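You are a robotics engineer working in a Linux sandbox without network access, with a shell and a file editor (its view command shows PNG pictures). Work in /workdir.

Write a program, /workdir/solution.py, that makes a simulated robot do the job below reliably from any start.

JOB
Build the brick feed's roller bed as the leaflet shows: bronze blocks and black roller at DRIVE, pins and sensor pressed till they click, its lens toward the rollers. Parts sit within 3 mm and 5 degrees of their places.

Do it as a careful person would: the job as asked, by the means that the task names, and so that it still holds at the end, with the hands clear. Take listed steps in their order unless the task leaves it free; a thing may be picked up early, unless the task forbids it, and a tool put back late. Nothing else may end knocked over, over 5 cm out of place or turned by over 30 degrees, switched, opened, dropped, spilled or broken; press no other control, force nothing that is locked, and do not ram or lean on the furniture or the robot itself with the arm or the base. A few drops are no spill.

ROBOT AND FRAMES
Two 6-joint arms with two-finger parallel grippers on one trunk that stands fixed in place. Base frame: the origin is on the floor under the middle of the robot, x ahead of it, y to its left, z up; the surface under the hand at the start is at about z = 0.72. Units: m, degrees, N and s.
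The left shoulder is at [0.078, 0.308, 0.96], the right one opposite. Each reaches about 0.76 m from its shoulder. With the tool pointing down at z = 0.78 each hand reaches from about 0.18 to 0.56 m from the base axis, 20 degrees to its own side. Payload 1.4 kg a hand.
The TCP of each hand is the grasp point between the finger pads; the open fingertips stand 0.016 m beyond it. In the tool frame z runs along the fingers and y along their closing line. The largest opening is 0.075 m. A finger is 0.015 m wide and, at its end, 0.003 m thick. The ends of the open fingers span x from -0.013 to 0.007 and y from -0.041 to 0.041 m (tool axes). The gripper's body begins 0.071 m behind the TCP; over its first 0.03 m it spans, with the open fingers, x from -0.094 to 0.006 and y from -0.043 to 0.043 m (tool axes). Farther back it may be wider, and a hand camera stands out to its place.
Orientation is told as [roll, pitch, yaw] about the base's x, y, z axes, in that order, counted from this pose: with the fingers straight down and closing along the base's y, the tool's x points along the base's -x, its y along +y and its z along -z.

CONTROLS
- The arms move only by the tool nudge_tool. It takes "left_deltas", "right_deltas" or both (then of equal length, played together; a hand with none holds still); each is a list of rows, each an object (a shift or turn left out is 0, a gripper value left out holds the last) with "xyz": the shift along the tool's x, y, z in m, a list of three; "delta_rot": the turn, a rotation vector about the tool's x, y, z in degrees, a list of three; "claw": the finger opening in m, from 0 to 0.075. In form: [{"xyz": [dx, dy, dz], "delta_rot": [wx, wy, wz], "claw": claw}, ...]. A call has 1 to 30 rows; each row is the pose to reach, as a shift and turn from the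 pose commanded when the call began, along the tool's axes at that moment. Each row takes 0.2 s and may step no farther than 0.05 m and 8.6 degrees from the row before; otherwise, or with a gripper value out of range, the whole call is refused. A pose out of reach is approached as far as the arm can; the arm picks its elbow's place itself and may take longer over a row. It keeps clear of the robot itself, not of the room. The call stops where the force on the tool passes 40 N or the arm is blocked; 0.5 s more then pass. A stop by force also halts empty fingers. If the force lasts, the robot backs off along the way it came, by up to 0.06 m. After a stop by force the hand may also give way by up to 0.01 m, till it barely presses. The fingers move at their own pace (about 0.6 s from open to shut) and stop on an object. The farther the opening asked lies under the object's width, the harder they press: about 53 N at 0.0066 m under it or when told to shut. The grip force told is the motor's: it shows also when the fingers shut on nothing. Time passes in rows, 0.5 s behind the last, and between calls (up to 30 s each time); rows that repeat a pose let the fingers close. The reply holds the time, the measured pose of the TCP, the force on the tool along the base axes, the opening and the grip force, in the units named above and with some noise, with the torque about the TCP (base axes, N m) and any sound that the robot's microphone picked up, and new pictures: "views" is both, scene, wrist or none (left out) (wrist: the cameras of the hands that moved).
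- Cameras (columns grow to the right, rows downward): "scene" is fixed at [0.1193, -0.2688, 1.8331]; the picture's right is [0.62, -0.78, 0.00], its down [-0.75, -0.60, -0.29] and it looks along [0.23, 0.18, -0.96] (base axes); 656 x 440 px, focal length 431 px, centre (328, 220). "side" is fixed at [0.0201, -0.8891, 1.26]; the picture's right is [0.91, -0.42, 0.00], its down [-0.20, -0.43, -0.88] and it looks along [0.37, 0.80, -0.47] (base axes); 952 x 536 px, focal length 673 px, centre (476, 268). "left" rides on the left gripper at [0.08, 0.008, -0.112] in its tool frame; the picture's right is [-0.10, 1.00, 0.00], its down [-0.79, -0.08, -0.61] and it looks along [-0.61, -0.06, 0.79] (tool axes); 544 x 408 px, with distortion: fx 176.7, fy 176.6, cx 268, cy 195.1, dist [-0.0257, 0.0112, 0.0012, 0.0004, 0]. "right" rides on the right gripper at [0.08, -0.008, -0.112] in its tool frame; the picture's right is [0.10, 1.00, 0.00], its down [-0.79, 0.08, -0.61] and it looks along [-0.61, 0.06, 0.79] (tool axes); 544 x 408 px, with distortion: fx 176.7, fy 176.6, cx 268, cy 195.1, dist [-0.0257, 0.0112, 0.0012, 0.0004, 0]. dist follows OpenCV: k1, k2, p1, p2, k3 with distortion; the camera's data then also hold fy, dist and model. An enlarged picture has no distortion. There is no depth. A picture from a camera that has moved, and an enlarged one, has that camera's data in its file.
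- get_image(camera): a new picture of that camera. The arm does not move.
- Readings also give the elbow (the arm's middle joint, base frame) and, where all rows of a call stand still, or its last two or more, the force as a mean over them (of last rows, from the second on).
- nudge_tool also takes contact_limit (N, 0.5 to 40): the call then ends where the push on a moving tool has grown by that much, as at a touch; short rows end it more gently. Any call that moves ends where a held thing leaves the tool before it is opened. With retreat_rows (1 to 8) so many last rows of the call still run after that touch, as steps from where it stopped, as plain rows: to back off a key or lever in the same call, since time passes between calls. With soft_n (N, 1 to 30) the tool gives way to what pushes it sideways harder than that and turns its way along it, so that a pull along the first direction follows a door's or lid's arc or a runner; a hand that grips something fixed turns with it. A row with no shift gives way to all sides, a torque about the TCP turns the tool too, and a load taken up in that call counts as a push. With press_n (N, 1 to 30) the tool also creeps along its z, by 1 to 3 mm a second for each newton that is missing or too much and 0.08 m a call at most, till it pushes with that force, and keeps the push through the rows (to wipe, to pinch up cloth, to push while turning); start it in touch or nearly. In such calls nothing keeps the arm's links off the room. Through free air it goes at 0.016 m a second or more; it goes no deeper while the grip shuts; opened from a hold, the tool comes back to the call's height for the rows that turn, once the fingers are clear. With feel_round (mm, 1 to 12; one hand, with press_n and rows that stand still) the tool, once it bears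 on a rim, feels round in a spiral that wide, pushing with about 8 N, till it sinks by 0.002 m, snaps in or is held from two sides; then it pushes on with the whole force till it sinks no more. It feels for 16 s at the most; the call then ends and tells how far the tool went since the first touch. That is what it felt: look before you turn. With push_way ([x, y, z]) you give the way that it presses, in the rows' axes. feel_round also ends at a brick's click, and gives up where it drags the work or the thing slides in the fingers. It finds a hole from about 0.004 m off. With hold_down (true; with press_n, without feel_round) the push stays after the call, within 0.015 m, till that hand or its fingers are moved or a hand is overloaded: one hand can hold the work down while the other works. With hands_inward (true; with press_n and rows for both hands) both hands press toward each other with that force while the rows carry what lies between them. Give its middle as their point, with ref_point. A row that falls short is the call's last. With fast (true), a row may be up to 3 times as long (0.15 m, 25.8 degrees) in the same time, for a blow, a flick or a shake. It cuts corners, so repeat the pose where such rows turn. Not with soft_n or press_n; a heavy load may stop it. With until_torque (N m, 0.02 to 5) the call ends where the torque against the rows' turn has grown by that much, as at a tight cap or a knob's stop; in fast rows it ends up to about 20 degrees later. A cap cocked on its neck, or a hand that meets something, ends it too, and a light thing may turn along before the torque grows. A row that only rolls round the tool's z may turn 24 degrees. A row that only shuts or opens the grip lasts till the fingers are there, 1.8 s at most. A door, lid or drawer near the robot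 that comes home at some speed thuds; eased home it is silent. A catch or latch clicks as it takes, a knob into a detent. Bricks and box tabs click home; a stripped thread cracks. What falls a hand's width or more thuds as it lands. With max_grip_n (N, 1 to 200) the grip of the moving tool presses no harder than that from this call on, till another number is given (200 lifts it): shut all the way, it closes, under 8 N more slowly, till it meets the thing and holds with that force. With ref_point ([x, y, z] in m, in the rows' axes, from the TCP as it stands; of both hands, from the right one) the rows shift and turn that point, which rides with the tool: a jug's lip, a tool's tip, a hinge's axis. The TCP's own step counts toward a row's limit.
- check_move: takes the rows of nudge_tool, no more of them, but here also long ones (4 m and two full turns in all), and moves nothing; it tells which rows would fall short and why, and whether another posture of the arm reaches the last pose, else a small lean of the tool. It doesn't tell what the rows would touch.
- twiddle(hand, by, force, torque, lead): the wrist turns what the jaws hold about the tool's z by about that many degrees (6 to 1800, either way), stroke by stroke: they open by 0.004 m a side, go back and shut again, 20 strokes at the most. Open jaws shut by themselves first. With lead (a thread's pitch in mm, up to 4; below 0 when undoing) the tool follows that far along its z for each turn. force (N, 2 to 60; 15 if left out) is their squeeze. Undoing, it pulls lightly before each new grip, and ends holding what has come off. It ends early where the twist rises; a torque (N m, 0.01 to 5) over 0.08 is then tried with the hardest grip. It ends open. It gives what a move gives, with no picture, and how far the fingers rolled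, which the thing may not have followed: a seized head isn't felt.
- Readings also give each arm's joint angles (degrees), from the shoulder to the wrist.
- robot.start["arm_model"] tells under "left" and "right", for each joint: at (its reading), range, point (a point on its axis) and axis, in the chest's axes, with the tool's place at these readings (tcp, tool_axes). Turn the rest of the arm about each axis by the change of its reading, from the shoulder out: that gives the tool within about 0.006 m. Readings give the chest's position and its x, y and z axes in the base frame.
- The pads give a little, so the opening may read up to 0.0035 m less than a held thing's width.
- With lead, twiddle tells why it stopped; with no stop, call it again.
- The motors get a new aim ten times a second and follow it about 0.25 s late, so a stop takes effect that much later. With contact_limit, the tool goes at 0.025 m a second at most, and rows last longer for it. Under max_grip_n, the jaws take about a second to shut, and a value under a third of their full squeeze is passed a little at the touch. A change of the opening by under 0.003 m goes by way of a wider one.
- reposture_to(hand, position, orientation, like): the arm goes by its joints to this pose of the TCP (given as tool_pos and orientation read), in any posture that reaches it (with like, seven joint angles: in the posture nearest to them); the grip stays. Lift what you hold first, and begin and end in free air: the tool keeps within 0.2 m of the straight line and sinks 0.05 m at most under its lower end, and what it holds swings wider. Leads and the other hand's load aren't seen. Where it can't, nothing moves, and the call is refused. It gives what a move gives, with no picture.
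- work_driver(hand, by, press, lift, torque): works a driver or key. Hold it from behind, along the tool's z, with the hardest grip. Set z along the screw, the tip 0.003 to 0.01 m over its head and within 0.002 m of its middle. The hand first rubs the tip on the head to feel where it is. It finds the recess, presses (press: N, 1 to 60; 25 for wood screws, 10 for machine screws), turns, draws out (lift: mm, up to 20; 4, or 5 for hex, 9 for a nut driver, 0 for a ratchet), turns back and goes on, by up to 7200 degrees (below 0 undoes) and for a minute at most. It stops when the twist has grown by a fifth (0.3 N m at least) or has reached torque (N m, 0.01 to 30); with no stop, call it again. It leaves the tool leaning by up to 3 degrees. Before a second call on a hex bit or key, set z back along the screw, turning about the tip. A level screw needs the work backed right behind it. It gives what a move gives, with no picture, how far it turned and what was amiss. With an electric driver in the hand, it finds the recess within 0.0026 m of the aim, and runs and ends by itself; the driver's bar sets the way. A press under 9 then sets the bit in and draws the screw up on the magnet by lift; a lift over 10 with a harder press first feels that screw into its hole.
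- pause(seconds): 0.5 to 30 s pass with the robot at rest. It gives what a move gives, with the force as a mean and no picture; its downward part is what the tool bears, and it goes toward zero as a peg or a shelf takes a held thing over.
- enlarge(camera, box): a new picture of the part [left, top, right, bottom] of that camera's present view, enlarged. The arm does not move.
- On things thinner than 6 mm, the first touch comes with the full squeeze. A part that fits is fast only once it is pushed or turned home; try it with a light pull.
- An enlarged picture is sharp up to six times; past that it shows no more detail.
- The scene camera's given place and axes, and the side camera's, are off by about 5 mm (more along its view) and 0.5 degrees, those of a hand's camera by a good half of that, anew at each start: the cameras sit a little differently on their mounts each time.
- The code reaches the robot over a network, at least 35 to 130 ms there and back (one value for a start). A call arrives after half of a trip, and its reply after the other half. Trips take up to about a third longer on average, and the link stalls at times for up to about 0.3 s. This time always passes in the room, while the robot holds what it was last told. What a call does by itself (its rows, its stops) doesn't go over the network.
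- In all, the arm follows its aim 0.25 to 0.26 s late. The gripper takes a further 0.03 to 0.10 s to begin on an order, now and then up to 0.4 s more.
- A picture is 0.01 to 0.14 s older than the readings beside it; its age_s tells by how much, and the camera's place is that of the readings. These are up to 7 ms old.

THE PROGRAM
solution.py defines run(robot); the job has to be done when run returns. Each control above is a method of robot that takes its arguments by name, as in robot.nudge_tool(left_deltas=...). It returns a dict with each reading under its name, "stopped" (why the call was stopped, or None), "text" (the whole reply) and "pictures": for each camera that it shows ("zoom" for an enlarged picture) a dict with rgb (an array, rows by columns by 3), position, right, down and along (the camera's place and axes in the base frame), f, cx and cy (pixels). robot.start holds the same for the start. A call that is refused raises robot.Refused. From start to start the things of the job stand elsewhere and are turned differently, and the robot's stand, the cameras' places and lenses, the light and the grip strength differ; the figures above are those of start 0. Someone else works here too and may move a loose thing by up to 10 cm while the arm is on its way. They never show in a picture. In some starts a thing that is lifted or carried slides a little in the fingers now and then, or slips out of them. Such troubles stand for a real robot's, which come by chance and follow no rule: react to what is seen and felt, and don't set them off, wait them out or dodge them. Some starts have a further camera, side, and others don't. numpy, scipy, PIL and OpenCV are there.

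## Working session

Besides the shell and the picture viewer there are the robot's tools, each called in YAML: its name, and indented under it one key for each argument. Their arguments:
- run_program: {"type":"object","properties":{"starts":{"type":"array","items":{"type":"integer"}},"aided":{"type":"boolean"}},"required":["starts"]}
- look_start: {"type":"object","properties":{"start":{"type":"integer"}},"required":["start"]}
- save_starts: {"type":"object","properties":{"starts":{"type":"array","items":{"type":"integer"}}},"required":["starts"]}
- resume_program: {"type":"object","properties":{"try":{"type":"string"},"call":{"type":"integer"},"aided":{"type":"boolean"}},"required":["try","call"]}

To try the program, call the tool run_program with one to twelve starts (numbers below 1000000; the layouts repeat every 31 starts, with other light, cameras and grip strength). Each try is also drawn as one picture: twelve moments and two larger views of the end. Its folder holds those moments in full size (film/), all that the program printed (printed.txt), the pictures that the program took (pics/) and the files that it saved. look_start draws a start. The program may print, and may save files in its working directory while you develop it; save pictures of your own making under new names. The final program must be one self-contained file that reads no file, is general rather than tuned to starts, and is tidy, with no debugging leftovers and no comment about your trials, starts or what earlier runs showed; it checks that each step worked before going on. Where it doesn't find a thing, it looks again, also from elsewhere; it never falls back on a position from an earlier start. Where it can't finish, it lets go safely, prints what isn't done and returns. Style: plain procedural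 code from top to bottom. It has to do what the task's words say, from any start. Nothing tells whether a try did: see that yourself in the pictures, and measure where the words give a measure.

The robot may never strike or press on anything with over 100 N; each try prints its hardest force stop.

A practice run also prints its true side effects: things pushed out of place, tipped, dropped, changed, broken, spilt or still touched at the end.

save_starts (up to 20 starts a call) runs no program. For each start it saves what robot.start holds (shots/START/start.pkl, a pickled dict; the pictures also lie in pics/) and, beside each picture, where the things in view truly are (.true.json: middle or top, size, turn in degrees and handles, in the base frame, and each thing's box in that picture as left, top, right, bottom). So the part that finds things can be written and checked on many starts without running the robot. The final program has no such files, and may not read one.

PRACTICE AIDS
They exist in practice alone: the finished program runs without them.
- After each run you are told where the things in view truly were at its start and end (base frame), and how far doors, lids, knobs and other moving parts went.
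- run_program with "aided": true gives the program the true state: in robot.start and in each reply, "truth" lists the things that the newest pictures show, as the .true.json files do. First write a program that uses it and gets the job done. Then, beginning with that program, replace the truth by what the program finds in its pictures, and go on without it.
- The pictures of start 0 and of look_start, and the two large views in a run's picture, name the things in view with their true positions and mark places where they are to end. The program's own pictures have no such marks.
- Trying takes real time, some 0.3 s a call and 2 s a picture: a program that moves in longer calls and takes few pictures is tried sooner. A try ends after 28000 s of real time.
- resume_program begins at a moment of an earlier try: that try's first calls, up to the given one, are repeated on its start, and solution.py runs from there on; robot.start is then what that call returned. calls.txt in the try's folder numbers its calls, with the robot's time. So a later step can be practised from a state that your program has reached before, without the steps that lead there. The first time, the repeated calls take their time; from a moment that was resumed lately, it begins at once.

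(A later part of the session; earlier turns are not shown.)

```bash
cd /workdir; cat src/scene.py src/plan.py
```

```text
# ------------------------------------------------------------------ surveying the bench

def arm_pixels(view):
    """Where the arms and their platform stand in a view."""
    cube, pieces = box(*[(-1, 1)] * 3) * MM, [box((-200, 180), (-420, 420), (720, 865)) * MM]
    for hand, side in SIDE.items():
        q, tool = ARMS[hand]["q"] * DEG, true_pose(hand)
        out = np.array([np.cos(q[0]), -side * np.sin(q[0]), 0])
        shoulder = np.array([0.06, 0.3 * side, 0.96]) + 0.02 * out
        elbow = shoulder + UPPER_ARM * (np.sin(q[1]) * out + np.cos(q[1]) * EZ)
        links = [shoulder - 0.1 * EZ, elbow, carry(tool, (-0.044, 0, -0.24)), carry(tool, (-0.044, 0, -0.06))]
        pieces += [np.vstack([a + 65 * cube, b + 65 * cube]) for a, b in zip(links, links[1:])]
        pieces += [carry(tool, np.vstack([box((-10, 10), (-50, 50), (20,)), CAMERA]) * MM)]
    return silhouette(view, [({"pieces": pieces}, np.eye(4))])


def map_ground():
    """A height map of all that the last survey showed beside the known things: wood, cloth, leaflets and other work."""
    view, things = WORLD["overview"], WORLD["things"]
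    masks, blind = colour_masks(view, "scene"), view["blind"]
    paper, cloth = large_areas(view, masks, blind)
    xy = (np.moveaxis(np.mgrid[:GRID_SIZE[0] // 2, :GRID_SIZE[1] // 2], 0, -1) * 2 + 1) * MM + GRID_CORNER

    def shown(mask, height):
        uv = project(view, np.dstack([xy, BENCH + np.broadcast_to(height, xy.shape[:2]) * MM]))
        return (sample(mask.astype(np.uint8), uv) > 0) & in_view(view, uv)

    per_mm = pixels_per_mm(view, WORLD["frame"]["T"][:3, 3])
    view["known"] |= silhouette(view, solids(things), 2.5 * per_mm)
    rest = ~(masks["bench"] | blind | paper | cloth | view["known"]) & view["rgb"].any(2)
    wood = cv2.morphologyEx((rest & masks["wood"]).astype(np.uint8), cv2.MORPH_OPEN, disc(per_mm)) > 0
    other = cv2.morphologyEx((rest & ~cv2.dilate(wood.astype(np.uint8), disc(3 * per_mm)).astype(bool)).astype(np.uint8), cv2.MORPH_OPEN, disc(4 * per_mm))
    low = WORLD.setdefault("bar stand", np.zeros(GRID_SIZE, np.float32))
    for thing in things:
        if thing["kind"] == "bar" and abs(thing["T"][2, 3] - BENCH - 13 * MM) < 3 * MM:
            stamp(low, make_shape([box((-135, 135), (-40, 40), (0, 1))], edges=False), thing["T"])
    heights = np.where(low[::2, ::2] > 0, 7.0 * shown(wood, 8), 20.0 * shown(wood, 16))
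    for mask, height in ((other, 45), (cloth, 55)):
        heights = np.maximum(heights, height * (shown(mask, height / 3) | shown(mask, height)))
    for contour in cv2.findContours(paper.astype(np.uint8), cv2.RETR_EXTERNAL, cv2.CHAIN_APPROX_SIMPLE)[0]:
        corners = on_level(view, cv2.approxPolyDP(cv2.convexHull(contour), 3, True)[:, 0], BENCH)[:, :2]
        inward = (np.roll(corners, 1, 0) - corners) @ [[0, 1], [-1, 0]]
        inward *= np.sign(((corners.mean(0) - corners) * inward).sum(1))[:, None]
        front = np.argmax(inward[:, 0])
        slope = np.clip(1.7 * (xy - corners[front]) @ unit(inward[front]) / MM + 5, 0, 270)
        sheet = cv2.drawContours(np.zeros(paper.shape, np.uint8), [contour], 0, 1, -1)
        heights = np.maximum(heights, slope * np.maximum.accumulate(shown(sheet, slope), 0))
    heights[xy[..., 0] < 0.18] = 145
    WORLD["unseen"] = shown(blind | ~view["rgb"].any(2), 20) | ~shown(np.ones_like(blind), 20)
    WORLD["ground"] = cv2.resize(heights.astype(np.float32), GRID_SIZE[::-1], interpolation=cv2.INTER_NEAREST)


def scene_view(robot):
    """A sharp view of the work area, put together from enlarged pictures of the scene camera."""
    wide = make_view(robot.start["pictures"]["scene"])
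    full = np.array(wide["rgb"].shape[1::-1])
    hull = cv2.convexHull(project(wide, AREA).astype(np.float32))
    low, high, size = np.maximum(hull.min((0, 1)), 0), np.minimum(hull.max((0, 1)), full), full / 4
    tiles = []
    for index in np.ndindex(*np.ceil((high - low) / (size - 3)).astype(int)):
        a = np.clip(low + (size - 3) * index, 0, full - size)
        b = a + size
        if cv2.intersectConvexConvex(hull, np.float32([a, (b[0], a[1]), b, (a[0], b[1])]))[0] > 20:
            tiles.append(robot.enlarge(camera="scene", box=[int(v) for v in (*a, *b)])["pictures"]["zoom"])
    return stitch(tiles)


def bare_frame(view):
    """The pixels where the frame has the same blue tint as at the first survey, so that nothing lies on it."""
    red, blue = (np.log(cv2.GaussianBlur(view["rgb"][..., k].astype(np.float32), (0, 0), 1.5) + 8) for k in (0, 2))
    change = blue - red - WORLD.setdefault("first tint", np.float16(blue - red))
    covered = cv2.morphologyEx(((change < -0.025) | (change > 0.12)).astype(np.uint8), cv2.MORPH_OPEN, disc(2))
    return silhouette(view, [(FRAME, WORLD["frame"]["T"])], 2) & (cv2.morphologyEx(covered, cv2.MORPH_CLOSE, disc(4)) == 0)


def survey(robot):
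    """Finds the frame and every part that is not in its place yet."""
    for hand in SIDE:
        park(robot, hand)
    view = scene_view(robot)
    if "frame" not in WORLD:
        seen = find_frame(view, colour_masks(view, "scene"))
        if seen is None:
            raise Mishap("the frame is not in view")
        level = pose((*seen[:2, 3], BENCH)) @ turn(EZ, np.arctan2(seen[1, 0], seen[0, 0]) / DEG)
        WORLD["frame"] = {"kind": "frame", "shape": FRAME, "T": level}
        WORLD["scene error"] = level @ inverse(seen)
    view["T"] = WORLD["scene error"] @ view["T"]
    view.update(blind=arm_pixels(view), known=False)
    wanted = {name: kind["count"] - len(of_kind(WORLD["built"], name)) for name, kind in KINDS.items()}
    found = find_things(view, "scene", wanted, [WORLD["frame"]] + WORLD["built"], view["blind"] | bare_frame(view), WORLD["mirages"])
    WORLD.update(things=[WORLD["frame"]] + found, overview=view)
    map_ground()


def calibrate(robot, hand):
    """Teaches an arm where it truly is by showing it the frame from several sides."""
    frame, foot = WORLD["frame"], np.array([0.06, 0.3 * SIDE[hand], BENCH])
    way = frame["T"][:3, 3] - foot
    further, seen = np.clip(np.linalg.norm(way) / MM - 560, -80, 60), 0
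    for out, up, lean, roll, swing in ((340, 210, 0, 0, 0), (400, 160, 25, 35, -10), (300, 150, -10, -35, 10), (420, 140, 42, -15, 0)):
        travel(robot, hand, pose(foot) @ turn(EZ, np.arctan2(way[1], way[0]) / DEG + swing) @ shift(out + further, 0, up)
               @ turn(EY, -lean) @ turn(EZ, roll) @ pose(axes=DOWN))
        seen += sight(hand, close_view(robot, hand, carry(frame["T"], 0.03 * EZ), 420), frame, spread_of(0.1, 0.02), rounds=3 if seen else 8)
    if seen < 2:
        raise Mishap(f"the {hand} hand's camera does not find the frame")
    ARMS[hand]["calibrated"] = True


def bring_up(robot, hand):
    """Makes one arm the working one."""
    park(robot, "left" if hand == "right" else "right")
    if not ARMS[hand].get("calibrated"):
        calibrate(robot, hand)


def search_near(robot, hand, name, point, size):
    """Looks round a point with a hand's camera for one more part of a kind, however it lies. True if there is one."""
    view = close_view(robot, hand, point, size)
    fingers = silhouette(view, [(fingers_shape(ARMS[hand]["width"]), true_pose(hand))], 3)
    found = [thing for thing in find_things(view, hand, {name: 1}, WORLD["things"] + WORLD["built"], fingers)
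             if thing["sure"] > 0.9 and not near_any(thing["T"], WORLD["things"][1:] + WORLD["built"], 12)]
    WORLD["things"] += found
    map_ground()
    return bool(found)


def search_bench(robot, name):
    """Goes over the bench with the hands' cameras until a part of a kind shows."""
    for hand, side in SIDE.items():
        bring_up(robot, hand)
        for x, y, lean, ahead in ((0.33, 0.04, -15, 0.02), (0.45, 0.04, 5, 0.12), (0.5, 0.3, 10, 0.15), (0.33, 0.3, -15, 0.02)):
            travel(robot, hand, pose((x, y * side, BENCH + 0.14)) @ turn(EY, -lean) @ pose(axes=DOWN), 75)
            if search_near(robot, hand, name, np.array([x + ahead, y * side, BENCH]), 450):
                return
    WORLD["mirages"] = []
    raise Mishap(f"a {name} is missing")


# ------------------------------------------------------------------ planning grasps

ANGLE_STEP = 5
TIGHT = np.array([np.inf, 4.0, 1.6, 0.6, 0.25, 0.08, 0.0])
TILTS = {"block": 20, "sensor": 10, "pin": 20, "roller": 0, "bar": 0}
GRASPS = {}


def grasps_of(name):
    """Tool poses in the frame of a kind of part, each row turning round one closing axis, with their widths and costs."""
    if name not in GRASPS:
        rows = []
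        for axis, width, spots in HOLDS[family(name)]:
            points, z = hand_points("left", width + 4), EX if axis is EZ else EZ
            for y, (spot, depth, cost) in itertools.product((axis, -axis), spots):
                for angle in range(0, 360, ANGLE_STEP):
                    T = pose(np.array(spot) * MM, np.c_[np.cross(y, z), y, z]) @ turn(EY, angle) @ shift(z=depth - 16)
                    rows.append((T, width, cost if depth_in(KINDS[name]["shape"], carry(T, points)).min() > MM else np.inf))
        GRASPS[name] = [np.array(column) for column in zip(*rows)]
    return GRASPS[name]


def tool_costs(hand, tools, widths, maps):
    """How awkward each tool pose is for an arm, and how many of the margins it keeps with the fingers that far apart."""
    model = ARMS[hand]["model"]
    costs, kept = np.full(len(tools), np.inf), np.zeros(len(tools), int)
    index = np.flatnonzero((tools[:, 2, 2] < -0.35) & (np.abs(tools[:, 2, 1]) < (0.65 if np.any(widths) else 1)))
    q, spare = joints_for(hand, pose(-model[15:] * MM) @ tools[index])
    edge = np.minimum(q - model[:6] - LOWEST, HIGHEST - q + model[:6]).min(1)
    fine = (edge > 0.5) & (spare > MM)
    index, edge, spare = index[fine], edge[fine], spare[fine] / MM
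    costs[index] = (0.3 * np.clip(1 - edge / 12, 0, 1) + 0.4 * np.clip(1 - spare / 12, 0, 1) + 0.3 * np.clip(1 - spare / 60, 0, 1)
                    + 2.0 * (edge < 3) + 2.0 * (spare < 3) + 0.3 * (1 + tools[index, 2, 2]) + 1.5 * tools[index, 2, 1] ** 2)
    for T in WORLD["shunned"]:
        costs[index] += (np.linalg.norm(tools[index, :3, 3] - T[:3, 3], axis=1) < 0.02) & ((tools[index, :3, :3] * T[:3, :3]).sum((1, 2)) > 2.85)
    widths = np.broadcast_to(widths, len(tools))
    for width in np.unique(widths[index]):
        some, points = index[widths[index] == width], hand_points(hand, width)
        some = some[headroom(maps[..., :1], tools[some], points[::17])[:, 0] > 0]
        kept[some] = (headroom(maps, tools[some], points) > 0).sum(1)
    return costs + TIGHT[kept], kept


def grasp_costs(name, poses, maps, wanted=True, wider=0):
    """For each pose of a part, each hand and each grasp: what it costs to have the hand there."""
    grasps, widths, own = grasps_of(name)
    index = np.flatnonzero(np.isfinite(own) & wanted)
    poses, openings = np.array(poses), np.zeros((len(poses), 1)) + wider + widths[index] + 6
    costs = np.full((len(poses), 2, len(grasps)), np.inf, np.float32)
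    for first in range(0, len(poses), 60):
        some = slice(first, first + 60)
        tools = (poses[some, None] @ grasps[index]).reshape(-1, 4, 4)
        for k, hand in enumerate(SIDE):
            costs[some, k, index] = tool_costs(hand, tools, openings[some].ravel(), maps)[0].reshape(openings[some].shape)
    return costs


def alike(name, T):
    """The poses in which a part looks the same as at T."""
    turns = {"block": [turn(EZ, a) for a in (0, 180)], "sensor": [UPRIGHT], "pin": [turn(EZ, a) for a in range(0, 360, 10)],
             "bar": [turn(EZ, a) @ turn(EX, b) for a in (0, 180) for b in (0, 180)],
             "roller": [turn(EZ, a) @ turn(EX, b) for a in (0, 180)[:1 + (name == "steel roller")] for b in range(0, 360, 10)]}
    return [T @ step for step in turns[family(name)]]


def nearest_alike(name, T, to):
    return max(alike(name, T), key=lambda other: (other[:3, :3] * to[:3, :3]).sum())


def release_poses(name, place):
    """The poses, with their costs, from which a part can be let into its place. Blocks and rollers go in leaning toward the robot."""
    rise, tilts = {"block": (18, (6,)), "roller": (3, (5,)), "pin": (3, (0, 5, -5, 10, -10)), "bar": (1, (0, 5, 10, 15, 20, 25))}.get(family(name), (0, (0,)))
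    along = -WORLD["frame"]["T"][:3, 1] * np.sign(WORLD["frame"]["T"][0, 0])
    return [(raised(turned(T, T[:3, 1] if name == "pin" else along, tilt), rise + 0.14 * abs(tilt)), abs(tilt) / 25)
            for T in alike(name, place) for tilt in tilts]


def free_spots(maps, radius):
    """A spread of spots on the bench with room for a thing of that radius."""
    room = cv2.distanceTransform(((maps[::2, ::2, 0] <= 10) & ~WORLD["unseen"]).astype(np.uint8), cv2.DIST_L2, 3) * 2
    spots = np.stack(np.meshgrid(np.arange(0.24, 0.58, 0.01), np.arange(-0.42, 0.42, 0.01)), -1).reshape(-1, 2)
    room, chosen = np.minimum(room[tuple(cells_of(spots).T // 2)], radius + 35), []
    for k in np.argsort(np.linalg.norm(spots - (0.38, 0), axis=1) / MM / 40 - room):
        if room[k] > radius + 10 and all(np.linalg.norm(spots[k] - other) > 0.06 for other in chosen):
            chosen.append(spots[k])
    return chosen[:14]


def rests_of(name):
    """The ways in which a kind of part is put down."""
    return [ON_END] if name == "pin" else KINDS[name]["rests"][:4]


def stopovers(name, maps, rests):
    """Poses on the bench in which a part can be put down to be taken anew."""
    shape = KINDS[name]["shape"]
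    poses = np.array([resting(shape, pose((*spot, BENCH)) @ turn(EZ, yaw) @ rest, BENCH)
                      for spot in free_spots(maps, min(shape["radius"] / MM, 22)) for yaw in range(0, 360, 15) for rest in rests])
    return poses[headroom(maps[..., -1:], raised(poses, 2), shape["points"][::5])[:, 0] > 0] if len(poses) else poses


def with_tilts(name, costs):
    """The costs of putting down, where a part may be let go a little tilted and right itself."""
    rows = costs.reshape(len(costs), -1, 360 // ANGLE_STEP)
    steps = range(-TILTS[family(name)] // ANGLE_STEP, TILTS[family(name)] // ANGLE_STEP + 1)
    return functools.reduce(np.minimum, (np.roll(rows, step, 2) + abs(step) * 0.1 for step in steps)).reshape(costs.shape)


def ways_on(name, places, maps, effort):
    """What it costs to finish from each grasp; with more effort also by way of stopovers, which come with their costs."""
    goals = [goal for place in places for goal in release_poses(name, place)]
    to_go = (grasp_costs(name, [T for T, _ in goals], maps) + np.array([cost for _, cost in goals])[:, None, None]).min(0)
    poses = stopovers(name, maps, rests_of(name)[:None if effort > 1 else 1]) if effort else []
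    if not len(poses):
        return to_go, [], []
    there = grasp_costs(name, poses, maps)
    putting, own = with_tilts(name, there), grasps_of(name)[2]
    for _ in range(3):
        onward = 1 + (there + to_go + own).min((1, 2))
        to_go = np.minimum(to_go, (putting + onward[:, None, None]).min(0))
    return to_go, poses, onward


def best_grasp(thing, to_go, rough, hands=SIDE, near=None):
    """The cheapest way to take a thing: (cost, hand, tool pose, width, opening). With near, it stays close to that tool pose.

    The fingers may come at a small part somewhat askew, and when rough also canted: it squares up as they shut."""
    name, maps = thing["kind"], obstacles(thing)
    grasps, widths, own = grasps_of(name)
    boxy = family(name) in ("block", "sensor")
    yaws = range(-24 - 24 * rough, 25 + 24 * rough, 12) if boxy else (0, 15, -15, 30, -30) if name == "pin" else (0,)
    cants = [(0, 0)] + [(k, a) for k in (0, 1) for a in (12, -12, 22, -22, 32, -32) if rough and boxy]
    ways = [(turned(T @ turn(np.eye(3)[k], cant), EZ, yaw), np.hypot(yaw, cant)) for T in alike(name, thing["T"]) for yaw in yaws for k, cant in cants]
    poses, askew = (np.array(column) for column in zip(*ways))
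    wider = 3 * np.round(askew / (16 if name == "pin" else 8))
    costs = grasp_costs(name, poses, maps, np.isfinite(to_go).any(0), wider[:, None]) + to_go + own + askew[:, None, None] / 20
    costs[:, [hand not in hands for hand in SIDE]] = np.inf
    if near is not None:
        agree = np.einsum("ij,pik,gkj->pg", near[:3, :3], poses[:, :3, :3], grasps[:, :3, :3], optimize=True)
        costs += np.arccos(np.clip((agree - 1) / 2, -1, 1))[:, None] / DEG / 40
    p, k, g = np.unravel_index(costs.argmin(), costs.shape)
    hand, tool, opening = list(SIDE)[k], poses[p] @ grasps[g], widths[g] + wider[p] + 6
    kept = tool_costs(hand, tool[None], opening, maps)[1][0]
    return float(costs.min()), hand, tool, widths[g], opening + 1.3 * MARGINS[max(kept, 2) - 1]


def best_release(hand, goals, maps):
    """Of (pose, cost) goals for the held part, the cheapest one, with its whole cost."""
    arm = ARMS[hand]
    tools = np.array([T for T, _ in goals]) @ inverse(arm["grip"])
    costs = tool_costs(hand, tools, round(arm["width"]) + 7, maps)[0] + [cost for _, cost in goals]
    return int(costs.argmin()), float(costs.min())


def places_for(name):
    """Where the parts of a kind belong, the far side first."""
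    slots = {"bronze block": (90,), "nylon block": (30, -30, -90)}.get(name, ())
    local = {"drive roller": [shift(0, 90, 47)], "steel roller": [shift(0, y, 47) for y in (30, -30, -90)],
             "bar": [shift(x, 0, 61) @ turn(EZ, 90) for x in (70, -70)], "sensor": [shift(102, 0, 71) @ turn(EZ, 180)],
             "pin": [shift(x, y, 74.5) for x in (70, -70) for y in (122, -122)]
             }.get(name, [shift(x, y, 43) @ turn(EZ, 90) for x in (70, -70) for y in slots])
    return [WORLD["frame"]["T"] @ T for T in local]


def open_places(name):
    return [place for place in places_for(name) if not near_any(place, of_kind(WORLD["built"], name), 20)]


def best_stopover(hand, stops, onward, maps):
    """Of the stopovers with their costs, the cheapest one for the held part: its pose and whole cost."""
    arm = ARMS[hand]
    name, shape = arm["held"]["kind"], arm["held"]["shape"]
    axis = closing_axis(name, arm["grip"])
    endwise, along = name == "pin" and axis[2] != 0, EZ if name == "pin" else EX
    level = np.arctan2(np.cross(axis, EY) @ along, axis @ EY) / DEG
    rolls = [turn(along, level + half) for half in (0, 180)] if family(name) in ("pin", "roller") and not endwise else [np.eye(4)]
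    tilts = range(0, 360, 15) if endwise else range(-TILTS[family(name)], TILTS[family(name)] + 1, ANGLE_STEP)
    turns = [(roll @ turn(axis, tilt), abs(tilt) / 50 * (not endwise)) for roll in rolls for tilt in tilts]
    ways = [(T @ step, cost + more) for T, cost in zip(stops, onward) if np.isfinite(cost) for step, more in turns]
    if not ways:
        return None, np.inf
    k, cost = best_release(hand, [(raised(resting(shape, T, BENCH), 5), cost) for T, cost in ways], maps)
    return resting(shape, ways[k][0], BENCH), cost


def closing_axis(name, grip):
    """The direction in a held part's frame along which the fingers lie flat on it."""
    if family(name) == "roller" or name == "pin" and abs(grip[1, 2]) < 0.7:
        return unit(grip[1, :3] * ((1, 1, 0) if name == "pin" else (0, 1, 1)))
    return max((sign * axis for axis, _, _ in HOLDS[family(name)] for sign in (1, -1)), key=lambda axis: axis @ grip[1, :3])


def best_plan(name):
    """Which part of a kind to take next and at what cost, with what it costs to finish from each grasp and the stopovers on the way."""
    places, maps, loose = open_places(name), obstacles(), of_kind(WORLD["things"], name)
    loose = [thing for thing in loose if near_any(thing["T"], [{"T": place} for place in places], 30)] or loose
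    for effort, rough, fair in ((0, False, 1.7), (1, False, 4.5), (2, True, np.inf)):
        to_go, stops, onward = ways_on(name, places, maps, effort)
        cost, thing = min(((best_grasp(thing, to_go, rough)[0], thing) for thing in loose), key=lambda pair: pair[0])
        log("plan", name, effort, cost, thing["T"][:3, 3] * 1000)
        if cost < fair:
            break
    return thing, cost, to_go, rough, stops, onward


def top_of(thing):
    return np.r_[thing["T"][:2, 3], corners_of(thing["shape"], thing["T"])[:, 2].max()]


def fingertip_poses(at, yaws, leans, rolls=(0,)):
    """Tool poses that set the lowest edge of the fingertips on the origin of a pose, and where that edge is on the tool."""
    tools = np.array([at @ turn(EZ, yaw) @ turn(EY, -lean) @ pose(axes=DOWN) @ turn(EZ, roll) for yaw, lean, roll in itertools.product(yaws, leans, rolls)])
    tips = (np.clip(-4 * tools[:, 2, :3], -1, 1) * (7, 3, 0) + 16 * EZ) * MM
    tools[:, :3, 3] -= np.einsum("nij,nj->ni", tools[:, :3, :3], tips)
    return tools, tips


def best_drag(thing):
    """The cheapest way to draw a thing toward open bench: (cost, hand, tool pose, fingertip, shift)."""
    maps, options = obstacles(thing), [(np.inf, None, None, None, None)]
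    spots = np.array(free_spots(maps, 22) + [(0.35, 0)])
    tools, tips = fingertip_poses(pose(top_of(thing)), range(0, 360, 15), range(0, 70, 5), range(-90, 91, 45))
    for hand in SIDE:
        costs = tool_costs(hand, raised(tools, 2), 0, maps)[0]
        index = np.argsort(costs)[:150]
        for step in (carry(turn(EZ, yaw), 0.035 * EX) for yaw in range(0, 360, 15)):
            if headroom(maps, np.array([raised(pose(step * k / 3) @ thing["T"], 2) for k in (1, 2, 3)]), thing["shape"]["points"])[:, 0].min() > 0:
                whole = costs[index] + tool_costs(hand, pose(step) @ raised(tools[index], 2), 0, maps)[0]
                left = np.linalg.norm(spots - (thing["T"][:3, 3] + step)[:2], axis=1).min()
                options.append((whole.min() + left / 0.01, hand, tools[index[whole.argmin()]], tips[index[whole.argmin()]], step))
    return min(options, key=lambda option: option[0])
```

```bash
cd /workdir; cat src/job.py
```

```text
# ------------------------------------------------------------------ taking a part

# For each family: how wide a close view of it is (mm), how much of its outline must show in one, and how hard it is gripped (N).
VIEW_SIZE = {"block": 70, "pin": 75, "sensor": 85, "roller": 230, "bar": 230}
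LEAST_SHARE = {"block": 0.62, "pin": 0.58, "sensor": 0.5, "roller": 0.52, "bar": 0.6}
GRIP = {"block": 40, "pin": 40, "sensor": 40, "roller": 50, "bar": 50}


def backed_off(tool, millimetres):
    """The tool pose drawn back upward, between the planes of its fingers."""
    return pose(unit(EZ - tool[2, 1] * tool[:3, 1]) * millimetres * MM) @ tool


def held_pose(hand):
    return true_pose(hand) @ ARMS[hand]["grip"]


def lens_faced(view, hand, T):
    """The sensor's pose T, or the one like it that has the lens where the view shows red."""
    per_mm = pixels_per_mm(view, T[:3, 3])
    red = grown(colour_masks(view, hand)["red"], 1.2 * per_mm)
    worth = np.where(red, 1.0, -1.0 * ~silhouette(view, [(fingers_shape(ARMS[hand]["width"] - 1.5), true_pose(hand))], per_mm))
    poses = [T @ turn(EZ, a) @ flip for flip in (UPRIGHT, OVER) for a in (0, 90, 180, 270)]
    areas = [(stencil(view, KINDS["sensor"], P, (np.zeros(2), red.shape[::-1]), 1)["red"] * worth).sum() / per_mm ** 2 for P in poses]
    log("lens", np.array(areas))
    return poses[int(np.argmax(areas))] if max(areas) > areas[0] + 8 else T


def look_at(robot, hand, thing, mm, least):
    """Looks at a loose part that is known to about so many millimetres. False if it isn't there like that."""
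    T, shape, kind = thing["T"], thing["shape"], family(thing["kind"])
    level = np.abs(T[2, :3]).max() > 0.995 or kind == "roller" and abs(T[2, 0]) < 0.05
    doubt, above = thing.pop("doubt", 0), (corners_of(shape, T)[:, 2].min() - BENCH) / MM
    flat = level and not np.any(doubt) and above < 3 + 1.5 * KINDS[thing["kind"]].get("stand", 0)
    tilt, yaw = 1 if flat else 3 * mm, min(2.5 * mm, 60 * mm * MM / shape["radius"])
    view = close_view(robot, hand, carry(T, shape["middle"]), VIEW_SIZE[kind] + 15 * mm)
    spread = spread_in(spread_of((mm, mm, 0.7 if flat else mm), (tilt, tilt, yaw)), pose(T[:3, 3]), T)
    seen = sight(hand, view, thing, spread + doubt, LEAST_SHARE[kind] + least, 2 if flat else 5 + 5 * np.any(doubt))
    seen = seen and (sinking(shape, thing["T"], solids([WORLD["frame"]])) > 1.5).mean() < 0.15
    if seen and kind == "sensor":
        thing["T"] = lens_faced(view, hand, thing["T"])
    return seen


def squared(name, grip):
    """A part's pose in the fingers, turned and centred so that both pads lie flat on it."""
    middle, axes = KINDS[name]["shape"]["middle"], grip[:3, :3]
    axes = Rotation.align_vectors([EY], [axes @ closing_axis(name, grip)])[0].as_matrix() @ axes
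    return pose(carry(grip, middle) * (1, 0, 1) - axes @ middle, axes)


def look_in_hand(robot, hand, *guesses):
    """Finds how the held part sits in the fingers. False if it can't be made out."""
    arm, tool = ARMS[hand], true_pose(hand)
    thing, guesses, fits = arm["held"], [arm["grip"], *guesses], []
    view = close_view(robot, hand, carry(held_pose(hand), thing["shape"]["middle"]), VIEW_SIZE[family(thing["kind"])])
    swung = [shift(z=10) @ turn(EY, swing) @ shift(z=-10) @ arm["grip"] for swing in (20, -20, 45, -45)]
    least = LEAST_SHARE[family(thing["kind"])]
    flat = [(1, 0.35, squared(thing["kind"], arm["grip"]))] * int(thing["shape"]["radius"] < 0.05)
    for play, skew, grip in flat + [(1, 1.5, grip) for grip in guesses] + [(3, 4.5, grip) for grip in guesses + swung]:
        spread = spread_in(spread_of((1.5 * play, 0.6 * play, 1.5 * play), (skew, 3 * play, skew)), shift(z=10), grip)
        seen, _, share = locate(view, thing["shape"], tool @ grip, spread, in_the_way(hand, thing), 3 * play)
        fits.append((share + 0.04 * (skew < 1), seen))
        if share > least + (0.2 if skew < 1 else 0.11):
            break
    share, seen = max(fits, key=lambda fit: fit[0])
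    if share > least:
        seen = lens_faced(view, hand, seen) if thing["kind"] == "sensor" else seen
        note("in hand", inverse(held_pose(hand)) @ seen, seen)
        arm["grip"], thing["T"] = inverse(tool) @ seen, seen
    return share > least


def check_hold(robot, hand, *guesses):
    if not look_in_hand(robot, hand, *guesses):
        raise Mishap(f"a {ARMS[hand]['held']['kind']} is not in the fingers as it should be")


def look_again(robot, hand, thing):
    """Searches round a part that is not as it was believed to be."""
    WORLD["things"] = without(WORLD["things"], thing)
    if not search_near(robot, hand, thing["kind"], thing["T"][:3, 3], 150 + 1.5 * VIEW_SIZE[family(thing["kind"])]):
        WORLD["mirages"].append(thing)
        raise Mishap(f"a {thing['kind']} is not where it was")


def pick(robot, thing, to_go, rough):
    """Takes a part in the way that is cheapest to finish from. Gives the hand that holds it, or None if it needs a new plan."""
    name, (planned, hand, tool, width, opening) = thing["kind"], best_grasp(thing, to_go, rough)
    arm = ARMS[hand]
    bring_up(robot, hand)
    WORLD["trying"] = tool
    travel(robot, hand, backed_off(tool, 55), opening)
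    if not look_at(robot, hand, thing, 2.5, 0.06):
        WORLD["shunned"].append(tool)
        return look_again(robot, hand, thing)
    cost, hand, tool, width, opening = best_grasp(thing, to_go, rough, [hand], tool)
    log("TAKE", hand, cost, "lean", np.arccos(-tool[2, 2]) / DEG, "cant", np.arcsin(tool[2, 1]) / DEG, "open", opening, "q", joints_to(hand, tool))
    if cost > planned + 1.5 and (not np.isfinite(cost) or best_grasp(thing, to_go, rough)[0] < cost - 1):
        return None
    grasp = inverse(thing["T"]) @ tool
    travel(robot, hand, backed_off(tool, 55), opening, needless=15)
    glide(robot, hand, backed_off(tool, 28), claw=opening)
    look_at(robot, hand, thing, 1.5, 0)
    if np.linalg.norm(pose_twist(inverse(tool) @ thing["T"] @ grasp)[3:]) > 40 * DEG:
        return None
    tool = WORLD["trying"] = thing["T"] @ grasp
    settle(robot, hand, backed_off(tool, 22), (1.3, 1.3, 5))
    glide(robot, hand, backed_off(tool, 1), 0.2)
    settle(robot, hand, tool, (2, 2, 1.6), 3)
    note("grasp miss", inverse(tool) @ true_pose(hand), tool)
    squeeze(robot, hand, 0, max_grip_n=GRIP[family(name)])
    if not width - 4.5 < arm["width"] < opening - 3:
        raise Mishap(f"the fingers missed a {name}")
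    as_it_lay = inverse(true_pose(hand)) @ thing["T"]
    arm.update(held=thing, grip=squared(name, as_it_lay), taken_at=true_pose(hand))
    glide(robot, hand, raised(true_pose(hand), 35))
    check_hold(robot, hand, as_it_lay)
    return hand


def drag(robot, thing):
    """Draws a part that can't be gripped where it lies toward open bench, under the shut fingertips."""
    cost, hand, tool, tip, step = best_drag(thing)
    if not np.isfinite(cost):
        raise Mishap(f"a {thing['kind']} can't be reached")
    log("DRAG", hand, cost, "lean", np.arccos(-tool[2, 2]) / DEG, "step", step / MM, "q", joints_to(hand, tool))
    bring_up(robot, hand)
    WORLD["shunned"].append(tool)
    for height, mm in ((45, 2.5), (20, 1.5)):
        (travel if height > 20 else glide)(robot, hand, raised(tool, height), claw=30)
        before = top_of(thing)
        if not look_at(robot, hand, thing, mm, 0):
            return look_again(robot, hand, thing)
        tool = pose(top_of(thing) - before) @ tool
    glide(robot, hand, raised(tool, 10), claw=0)
    settle(robot, hand, raised(tool, 6), (1.5, 1.5, 3))
    bear(robot, hand, raised(tool, -2), -1.5 * EZ, tip)
    log("drag from", (true_pose(hand)[:3, 3] - tool[:3, 3]) / MM, ARMS[hand]["force"])
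    bear(robot, hand, pose(step) @ raised(tool, -2), 1.5 * (unit(step) - EZ), tip, 14)
    log("drag to", (true_pose(hand)[:3, 3] - tool[:3, 3]) / MM, ARMS[hand]["force"])
    glide(robot, hand, raised(true_pose(hand), 40), 0.3)
    squeeze(robot, hand, 45)
    survey(robot)


# ------------------------------------------------------------------ putting a part down

def let_go(robot, hand):
    arm = ARMS[hand]
    ease(robot, hand)
    arm["held"]["T"], arm["held"] = held_pose(hand), None
    squeeze(robot, hand, min(arm["width"] + 9, 75), max_grip_n=200)
    glide(robot, hand, backed_off(true_pose(hand), 35), 0.3)


def put_down(robot, hand, T):
    """Sets the held part down at the pose T."""
    arm, thing = ARMS[hand], ARMS[hand]["held"]
    WORLD["trying"] = T @ inverse(arm["grip"])
    travel(robot, hand, backed_off(WORLD["trying"], 40))
    look_in_hand(robot, hand)
    if np.linalg.norm(pose_twist(inverse(T) @ WORLD["trying"] @ arm["grip"])[3:]) > 8 * DEG:
        T = resting(thing["shape"], WORLD["trying"] @ arm["grip"], corners_of(thing["shape"], T)[:, 2].min())
    glide(robot, hand, backed_off(T @ inverse(arm["grip"]), 7), 0.3)
    bear(robot, hand, raised(T, -1) @ inverse(arm["grip"]), -EZ, arm["grip"][:3, 3])
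    note("set down", inverse(T) @ held_pose(hand), T)
    let_go(robot, hand)
    thing["T"] = righted(thing, corners_of(thing["shape"], T)[:, 2].min())


def righted(thing, level):
    """The resting pose that a part falls to on a level."""
    T, kind = thing["T"], family(thing["kind"])
    ups = [unit(T[2, :3] * ((1, 1, 0) if kind == "pin" else (0, 1, 1)))] if kind in ("pin", "roller") else [*np.eye(3), *-np.eye(3)]
    up = max(ups, key=lambda u: u @ T[2, :3])
    return resting(thing["shape"], pose(T[:3, 3], Rotation.align_vectors([EZ], [T[:3, :3] @ up])[0].as_matrix() @ T[:3, :3]), level)


# ------------------------------------------------------------------ putting a part in

# For each family (mm): how far below its middle it goes in first and how far to each side, how high over its seat it is when it
# meets the frame, and under what height it has entered.
ENTRY = {"block": (12.75, 0, 25.7, 21.5), "roller": (0, 0, 26, 14.5), "bar": (4.8, 60, 7.5, 3.8), "pin": (28, 0, 19.5, 12), "sensor": (20.6, 0, 9.6, 5.5)}
CLICKING = ("pin", "sensor")


def look_at_frame(robot, hand, point):
    """Makes the arm's model right round a point of the frame."""
    return any(sight(hand, close_view(robot, hand, point, size), WORLD["frame"], spread_of(0.05, 0.02), 0.55) for size in (170, 330))


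def press_down(robot, hand, tool, point, forces):
    """Presses harder and harder at a point of the tool, until something snaps home or the arm can do no more."""
    try:
        for force in forces:
            if not WORLD["snapped"]:
                bear(robot, hand, tool, -force * EZ, point)
                log("press", force, (true_pose(hand)[:3, 3] - tool[:3, 3]) / MM, "F", ARMS[hand]["force"])
    except Mishap:
        command(robot, hand, ARMS[hand]["q"])
    bear(robot, hand, tool, -0.5 * EZ, point)


def entry_tool(hand, entry, height, aside, leaning=1.0):
    """The tool pose that holds the part's nose so many millimetres over and beside its seat."""
    axes = entry["upright"][:3, :3] @ Rotation.from_rotvec(entry["lean"] * leaning).as_matrix()
    return pose(entry["seat"] + (height * EZ + aside) * MM - axes @ entry["nose"], axes) @ inverse(ARMS[hand]["grip"])


def entry_miss(hand, entry):
    """How far the held part's nose is from its seat, counting the higher end of a long part (mm)."""
    T = held_pose(hand)
    return (carry(T, entry["nose"]) - entry["seat"]) / MM + entry["span"] * abs(T[2, 0]) * EZ


def push_in(robot, hand, entry, height, aside, force, leaning=1.0):
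    """Pushes the held part toward a height over its seat. Gives the height that it gets to."""
    bear(robot, hand, entry_tool(hand, entry, height, aside, leaning), force, carry(ARMS[hand]["grip"], entry["nose"]), 6)
    log("push", height, np.array(force), "->", entry_miss(hand, entry), "F", ARMS[hand]["force"])
    return entry_miss(hand, entry)[2]


def peck(robot, hand, entry, aside):
    """Lowers the held part once. Blocks and rollers come down with their low end clear of the wall and slide up to it. True if it enters."""
    top, deep, side = entry["top"], entry["deep"], entry["side"]
    settle(robot, hand, entry_tool(hand, entry, top + 5, aside + 3 * side), (1.2 if side.any() else 0.8, 0.8, 2.5))
    log("hover", aside, entry_miss(hand, entry), "F", ARMS[hand]["force"], "turn", pose_twist(true_pose(hand) @ inverse(entry_tool(hand, entry, top, aside)))[3:] / DEG)
    for weight in (0, 0.7, 1.4):
        height = push_in(robot, hand, entry, top - 3, aside + 3 * side, -weight * EZ)
        if height < top - 0.3:
            break
    for sideways, down in ((0.7, 1.0), (1.2, 2.0 if side.any() else 3.0)):
        off = (entry_miss(hand, entry) - aside) * (1, 1, 0)
        way = side if side.any() else unit(off) * (np.linalg.norm(off) > 1.2 and height > top - 4)
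        if way.any() and height > deep:
            height = push_in(robot, hand, entry, top - 1.5 if height > top - 4 else height, aside, -sideways * way - (0.3 + weight) * EZ)
        if height > deep:
            height = push_in(robot, hand, entry, min(top - 6.3, deep + 1), aside, -0.4 * way - (down + weight / 2) * EZ)
    return height < deep


def try_in(robot, hand, place, release, attempt):
    """Pecks round the place with the held part, turned as in the pose release, and sinks it in. True if it is in."""
    arm, name = ARMS[hand], ARMS[hand]["held"]["kind"]
    kind = family(name)
    if kind in ("block", "sensor"):
        place, release = (turned(T, EZ, (0, 2, -2)[attempt]) for T in (place, release))
    upright = nearest_alike(name, place, release)
    below, span, top, deep = ENTRY[kind]
    nose, lean = -below * MM * EZ * np.sign(upright[2, 2] + 1e-6), pose_twist(inverse(upright) @ release)[3:]
    side = unit(np.cross(upright[:3, :3] @ lean, EZ)) * {"block": 1, "roller": -1}.get(kind, 0)
    entry = dict(upright=upright, lean=lean, nose=nose, seat=carry(upright, nose), span=span, top=top, side=side,
                 deep=deep + (kind == "bar") * 3.5 * np.linalg.norm(lean))
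    WORLD.update(trying=entry_tool(hand, entry, top, 0), snapped=False)
    if travel(robot, hand, entry_tool(hand, entry, top + 25, 0), needless=32):
        look_at_frame(robot, hand, entry["seat"])
    glide(robot, hand, entry_tool(hand, entry, top + 9, 3 * side))
    look_at_frame(robot, hand, entry["seat"])
    check_hold(robot, hand)
    if np.linalg.norm(pose_twist(inverse(true_pose(hand)) @ entry_tool(hand, entry, top, 0))[3:]) > 25 * DEG:
        return False
    glide(robot, hand, entry_tool(hand, entry, top + 6, 3 * side))
    way = np.cross(side, EZ) if side.any() else unit((entry["seat"] - (true_pose(hand) @ arm["mount"])[:3, 3]) * (1, 1, 0))
    angles = (0, 180) if side.any() else np.array((180, 0, 90, 270)) + 45 * attempt
    if not any(peck(robot, hand, entry, aside) for aside in [0 * EZ] + [(2.3 + 0.8 * attempt) * carry(turn(EZ, a), way) for a in angles]):
        return False
    aside = entry_miss(hand, entry) * (1, 1, 0)
    if kind == "block":
        for leaning, sideways in ((0.3, 0), (-0.3, 0.5), (0.5, -0.5)):
            if push_in(robot, hand, entry, 13, aside, sideways * side - (1 + 2 * abs(sideways)) * EZ, leaning) < 17.5:
                break
    elif kind in CLICKING:
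        if np.linalg.norm(aside) < 6:
            press_down(robot, hand, entry_tool(hand, entry, 1, aside, 0.3), carry(arm["grip"], nose), (3, 7, 11, 15))
        if WORLD["snapped"]:
            return True
        look_at_frame(robot, hand, entry["seat"])
    else:
        push_in(robot, hand, entry, 0, aside, -EZ, kind == "bar")
    if kind == "roller":
        entry.update(span=70, deep=8)
    look_in_hand(robot, hand)
    log("in at", entry_miss(hand, entry))
    miss = entry_miss(hand, entry)
    return miss[2] < entry["deep"] + (-1 if kind == "block" else 1) and np.linalg.norm(miss[:2]) < (3.5 if kind in CLICKING else 7)


def work_in(robot, hand, place, maps):
    """Works the held part into its place, in a new way each time it sticks."""
    name = ARMS[hand]["held"]["kind"]
    goals = release_poses(name, place)
    for attempt in range(3):
        k, cost = best_release(hand, goals, maps)
        if not np.isfinite(cost):
            break
        release = goals[k][0]
        log("PUT", hand, cost, inverse(WORLD["frame"]["T"]) @ release, "q", joints_to(hand, release @ inverse(ARMS[hand]["grip"])))
        if try_in(robot, hand, place, release, attempt):
            return
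        goals[k] = (release, goals[k][1] + 0.15)
    raise Mishap(f"a {name} does not go in")


def seat_gap(robot, hand, thing, place):
    """Looks at a part that was let into its place. Gives how far it is from sitting there (mm); depth counts less, as it shows less."""
    name, shape, kind = thing["kind"], thing["shape"], family(thing["kind"])
    place = nearest_alike(name, place, thing["T"])
    look_at_frame(robot, hand, place[:3, 3])
    view, fits = close_view(robot, hand, place[:3, 3] + 5 * MM * EZ, VIEW_SIZE[kind] + 25), []
    for T, mm, degrees in ((raised(place, 1), (0.7, 0.7, 4), 1.5), (thing["T"], (3, 3, 7), min(8, 0.25 / shape["radius"]))):
        fits.append(locate(view, shape, T, spread_in(spread_of(mm, degrees), pose(T[:3, 3]), T), in_the_way(hand, thing), 4))
    thing["T"], _, share = fits[int(fits[1][2] > fits[0][2] + 0.05)]
    note("seat", inverse(place) @ thing["T"], place)
    if share < LEAST_SHARE[kind]:
        raise Mishap(f"a {name} is not in its place")
    ends = min(shape["radius"], 0.07) * np.array([EX, -EX] if kind in ("bar", "roller") else [EZ / 2, -EZ / 2] if kind == "pin" else [EX / 2, -EX / 2, EY / 2, -EY / 2])
    off, ray = (carry(thing["T"], ends) - carry(place, ends)) / MM, unit(place[:3, 3] - view["T"][:3, 3])
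    return np.linalg.norm(off - 0.55 * np.outer(off @ ray, ray), axis=1).max()


def press_home(robot, hand, thing, place):
    """Presses a part into its seat with the fingertips."""
    kind, top = family(thing["kind"]), top_of(thing)
    opening = 14 * (kind == "block")
    tools, tips = fingertip_poses(pose(top, place[:3, :3] if kind == "block" else np.eye(3)), (90, 270) if kind == "block" else range(0, 360, 15), range(-20, 46, 5))
    costs = tool_costs(hand, raised(tools, 3), opening, obstacles(thing))[0] + np.abs(tools[:, 2, 0] + 0.17) / 2
    if np.isfinite(costs.min()):
        tool, tip = tools[costs.argmin()], tips[costs.argmin()]
        log("HOME", hand, costs.min(), "q", joints_to(hand, tool))
        travel(robot, hand, raised(tool, 25), opening)
        look_at_frame(robot, hand, top)
        settle(robot, hand, raised(tool, 5), (0.8, 0.8, 2.5))
        press_down(robot, hand, raised(tool, -3), tip, (1.5, 6, 11, 16, 21) if kind in CLICKING else (1.5, 4))
        glide(robot, hand, raised(tool, 35), 0.3, claw=45)


def seat(robot, hand, thing, place):
    """Lets go of a part that has entered its place, and makes sure of it. From then on it counts as a piece of the frame."""
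    let_go(robot, hand)
    gap = seat_gap(robot, hand, thing, place)
    for _ in range(2):
        log("gap", gap, WORLD["snapped"])
        over_it = gap < 15 and np.linalg.norm(thing["T"][:2, 3] - place[:2, 3]) < 4.5 * MM
        if over_it and (not WORLD["snapped"] if family(thing["kind"]) in CLICKING else gap > 2.2):
            press_home(robot, hand, thing, place)
            gap = seat_gap(robot, hand, thing, place)
    if gap < 2.6 or gap < 4 and WORLD["snapped"] and family(thing["kind"]) in CLICKING:
        thing["T"], frame = place, WORLD["frame"]
        frame["shape"] = joined(solids([frame, thing]), frame["T"])
        WORLD.update(things=without(WORLD["things"], thing), built=WORLD["built"] + [thing])
        log("BUILT", thing["kind"])


# ------------------------------------------------------------------ the job

STEPS = ["bronze block", "nylon block", "drive roller", "steel roller", "bar", "pin", "sensor"]


def move_one(robot, name):
    """Brings one part of a kind into its place, or a step nearer to it."""
    if not of_kind(WORLD["things"], name):
        search_bench(robot, name)
    thing, cost, to_go, rough, stops, onward = best_plan(name)
    if cost > 9:
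        return drag(robot, thing)
    hand = pick(robot, thing, to_go, rough)
    if hand is None:
        return
    maps, places = obstacles(thing), open_places(name)
    direct, place = min(((best_release(hand, release_poses(name, place), maps)[1] + 0.3 * (place[0, 3] < WORLD["frame"]["T"][0, 3]), place)
                         for place in places), key=lambda pair: pair[0])
    if direct > 1.6:
        if not len(stops):
            _, stops, onward = ways_on(name, places, maps, 2)
        stop, roundabout = best_stopover(hand, stops, onward, maps)
        log("direct", direct, "roundabout", roundabout)
        if roundabout < direct:
            return put_down(robot, hand, stop)
    work_in(robot, hand, place, maps)
    seat(robot, hand, thing, place)


def free_hand(robot, hand):
    """Gets a hand empty and clear of everything after a mishap."""
    arm = ARMS[hand]
    command(robot, hand, in_range(arm["q"] + arm["droop"]))
    if not arm["held"]:
        squeeze(robot, hand, min(arm["width"] + 6, 75), max_grip_n=200)
    glide(robot, hand, raised(true_pose(hand), 35), 0.3, contact_limit=30)
    command(robot, hand, in_range(arm["q"] + arm["droop"]))
    if arm["width"] < 3:
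        arm["held"] = None
    if arm["held"]:
        look_in_hand(robot, hand)
        name, maps = arm["held"]["kind"], obstacles(arm["held"])
        stops = stopovers(name, maps, rests_of(name))
        stop, cost = best_stopover(hand, stops, [T[2, 2] < 0.9 for T in stops], maps)
        back = family(name) in ("roller", "bar") and arm["taken_at"][2, 3] < BENCH + 0.035 or not np.isfinite(cost)
        put_down(robot, hand, arm["taken_at"] @ arm["grip"] if back else stop)


def clear_hands(robot):
    for hand, arm in ARMS.items():
        if arm["held"] or np.abs(arm["q"] - PARKED).max() > 6:
            free_hand(robot, hand)
        park(robot, hand)


def build(robot):
    """Fits the parts in the leaflet's order. After a mishap it frees the hands and surveys the bench anew."""
    fresh = bool(WORLD["things"])
    for name in dev_steps(STEPS):
        moves, mishaps = 0, 0
        while len(of_kind(WORLD["built"], name)) < KINDS[name]["count"]:
            moves += 1
            if moves > 16 + 6 * KINDS[name]["count"] or mishaps > 9 + KINDS[name]["count"]:
                return
            try:
                WORLD["trying"] = None
                if not fresh:
                    if "ground" in WORLD:
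                        clear_hands(robot)
                    survey(robot)
                    fresh = True
                move_one(robot, name)
                checkpoint()
            except (Mishap, robot.Refused) as mishap:
                print("Trying again:", mishap)
                log("MISHAP", mishap)
                WORLD["shunned"] += [WORLD["trying"]] * (WORLD["trying"] is not None)
                fresh, mishaps = False, mishaps + 1


def run(robot):
    if not resume():
        for hand in SIDE:
            wake(robot, hand)
    build(robot)
    for _ in range(3):
        try:
            clear_hands(robot)
            break
        except (Mishap, robot.Refused) as mishap:
            print("Trying again:", mishap)
    left = {name: KINDS[name]["count"] - len(of_kind(WORLD["built"], name)) for name in STEPS}
    print("Not done: " + ", ".join(f"{count} x {name}" for name, count in left.items() if count) if any(left.values()) else "The roller bed is built.")
```

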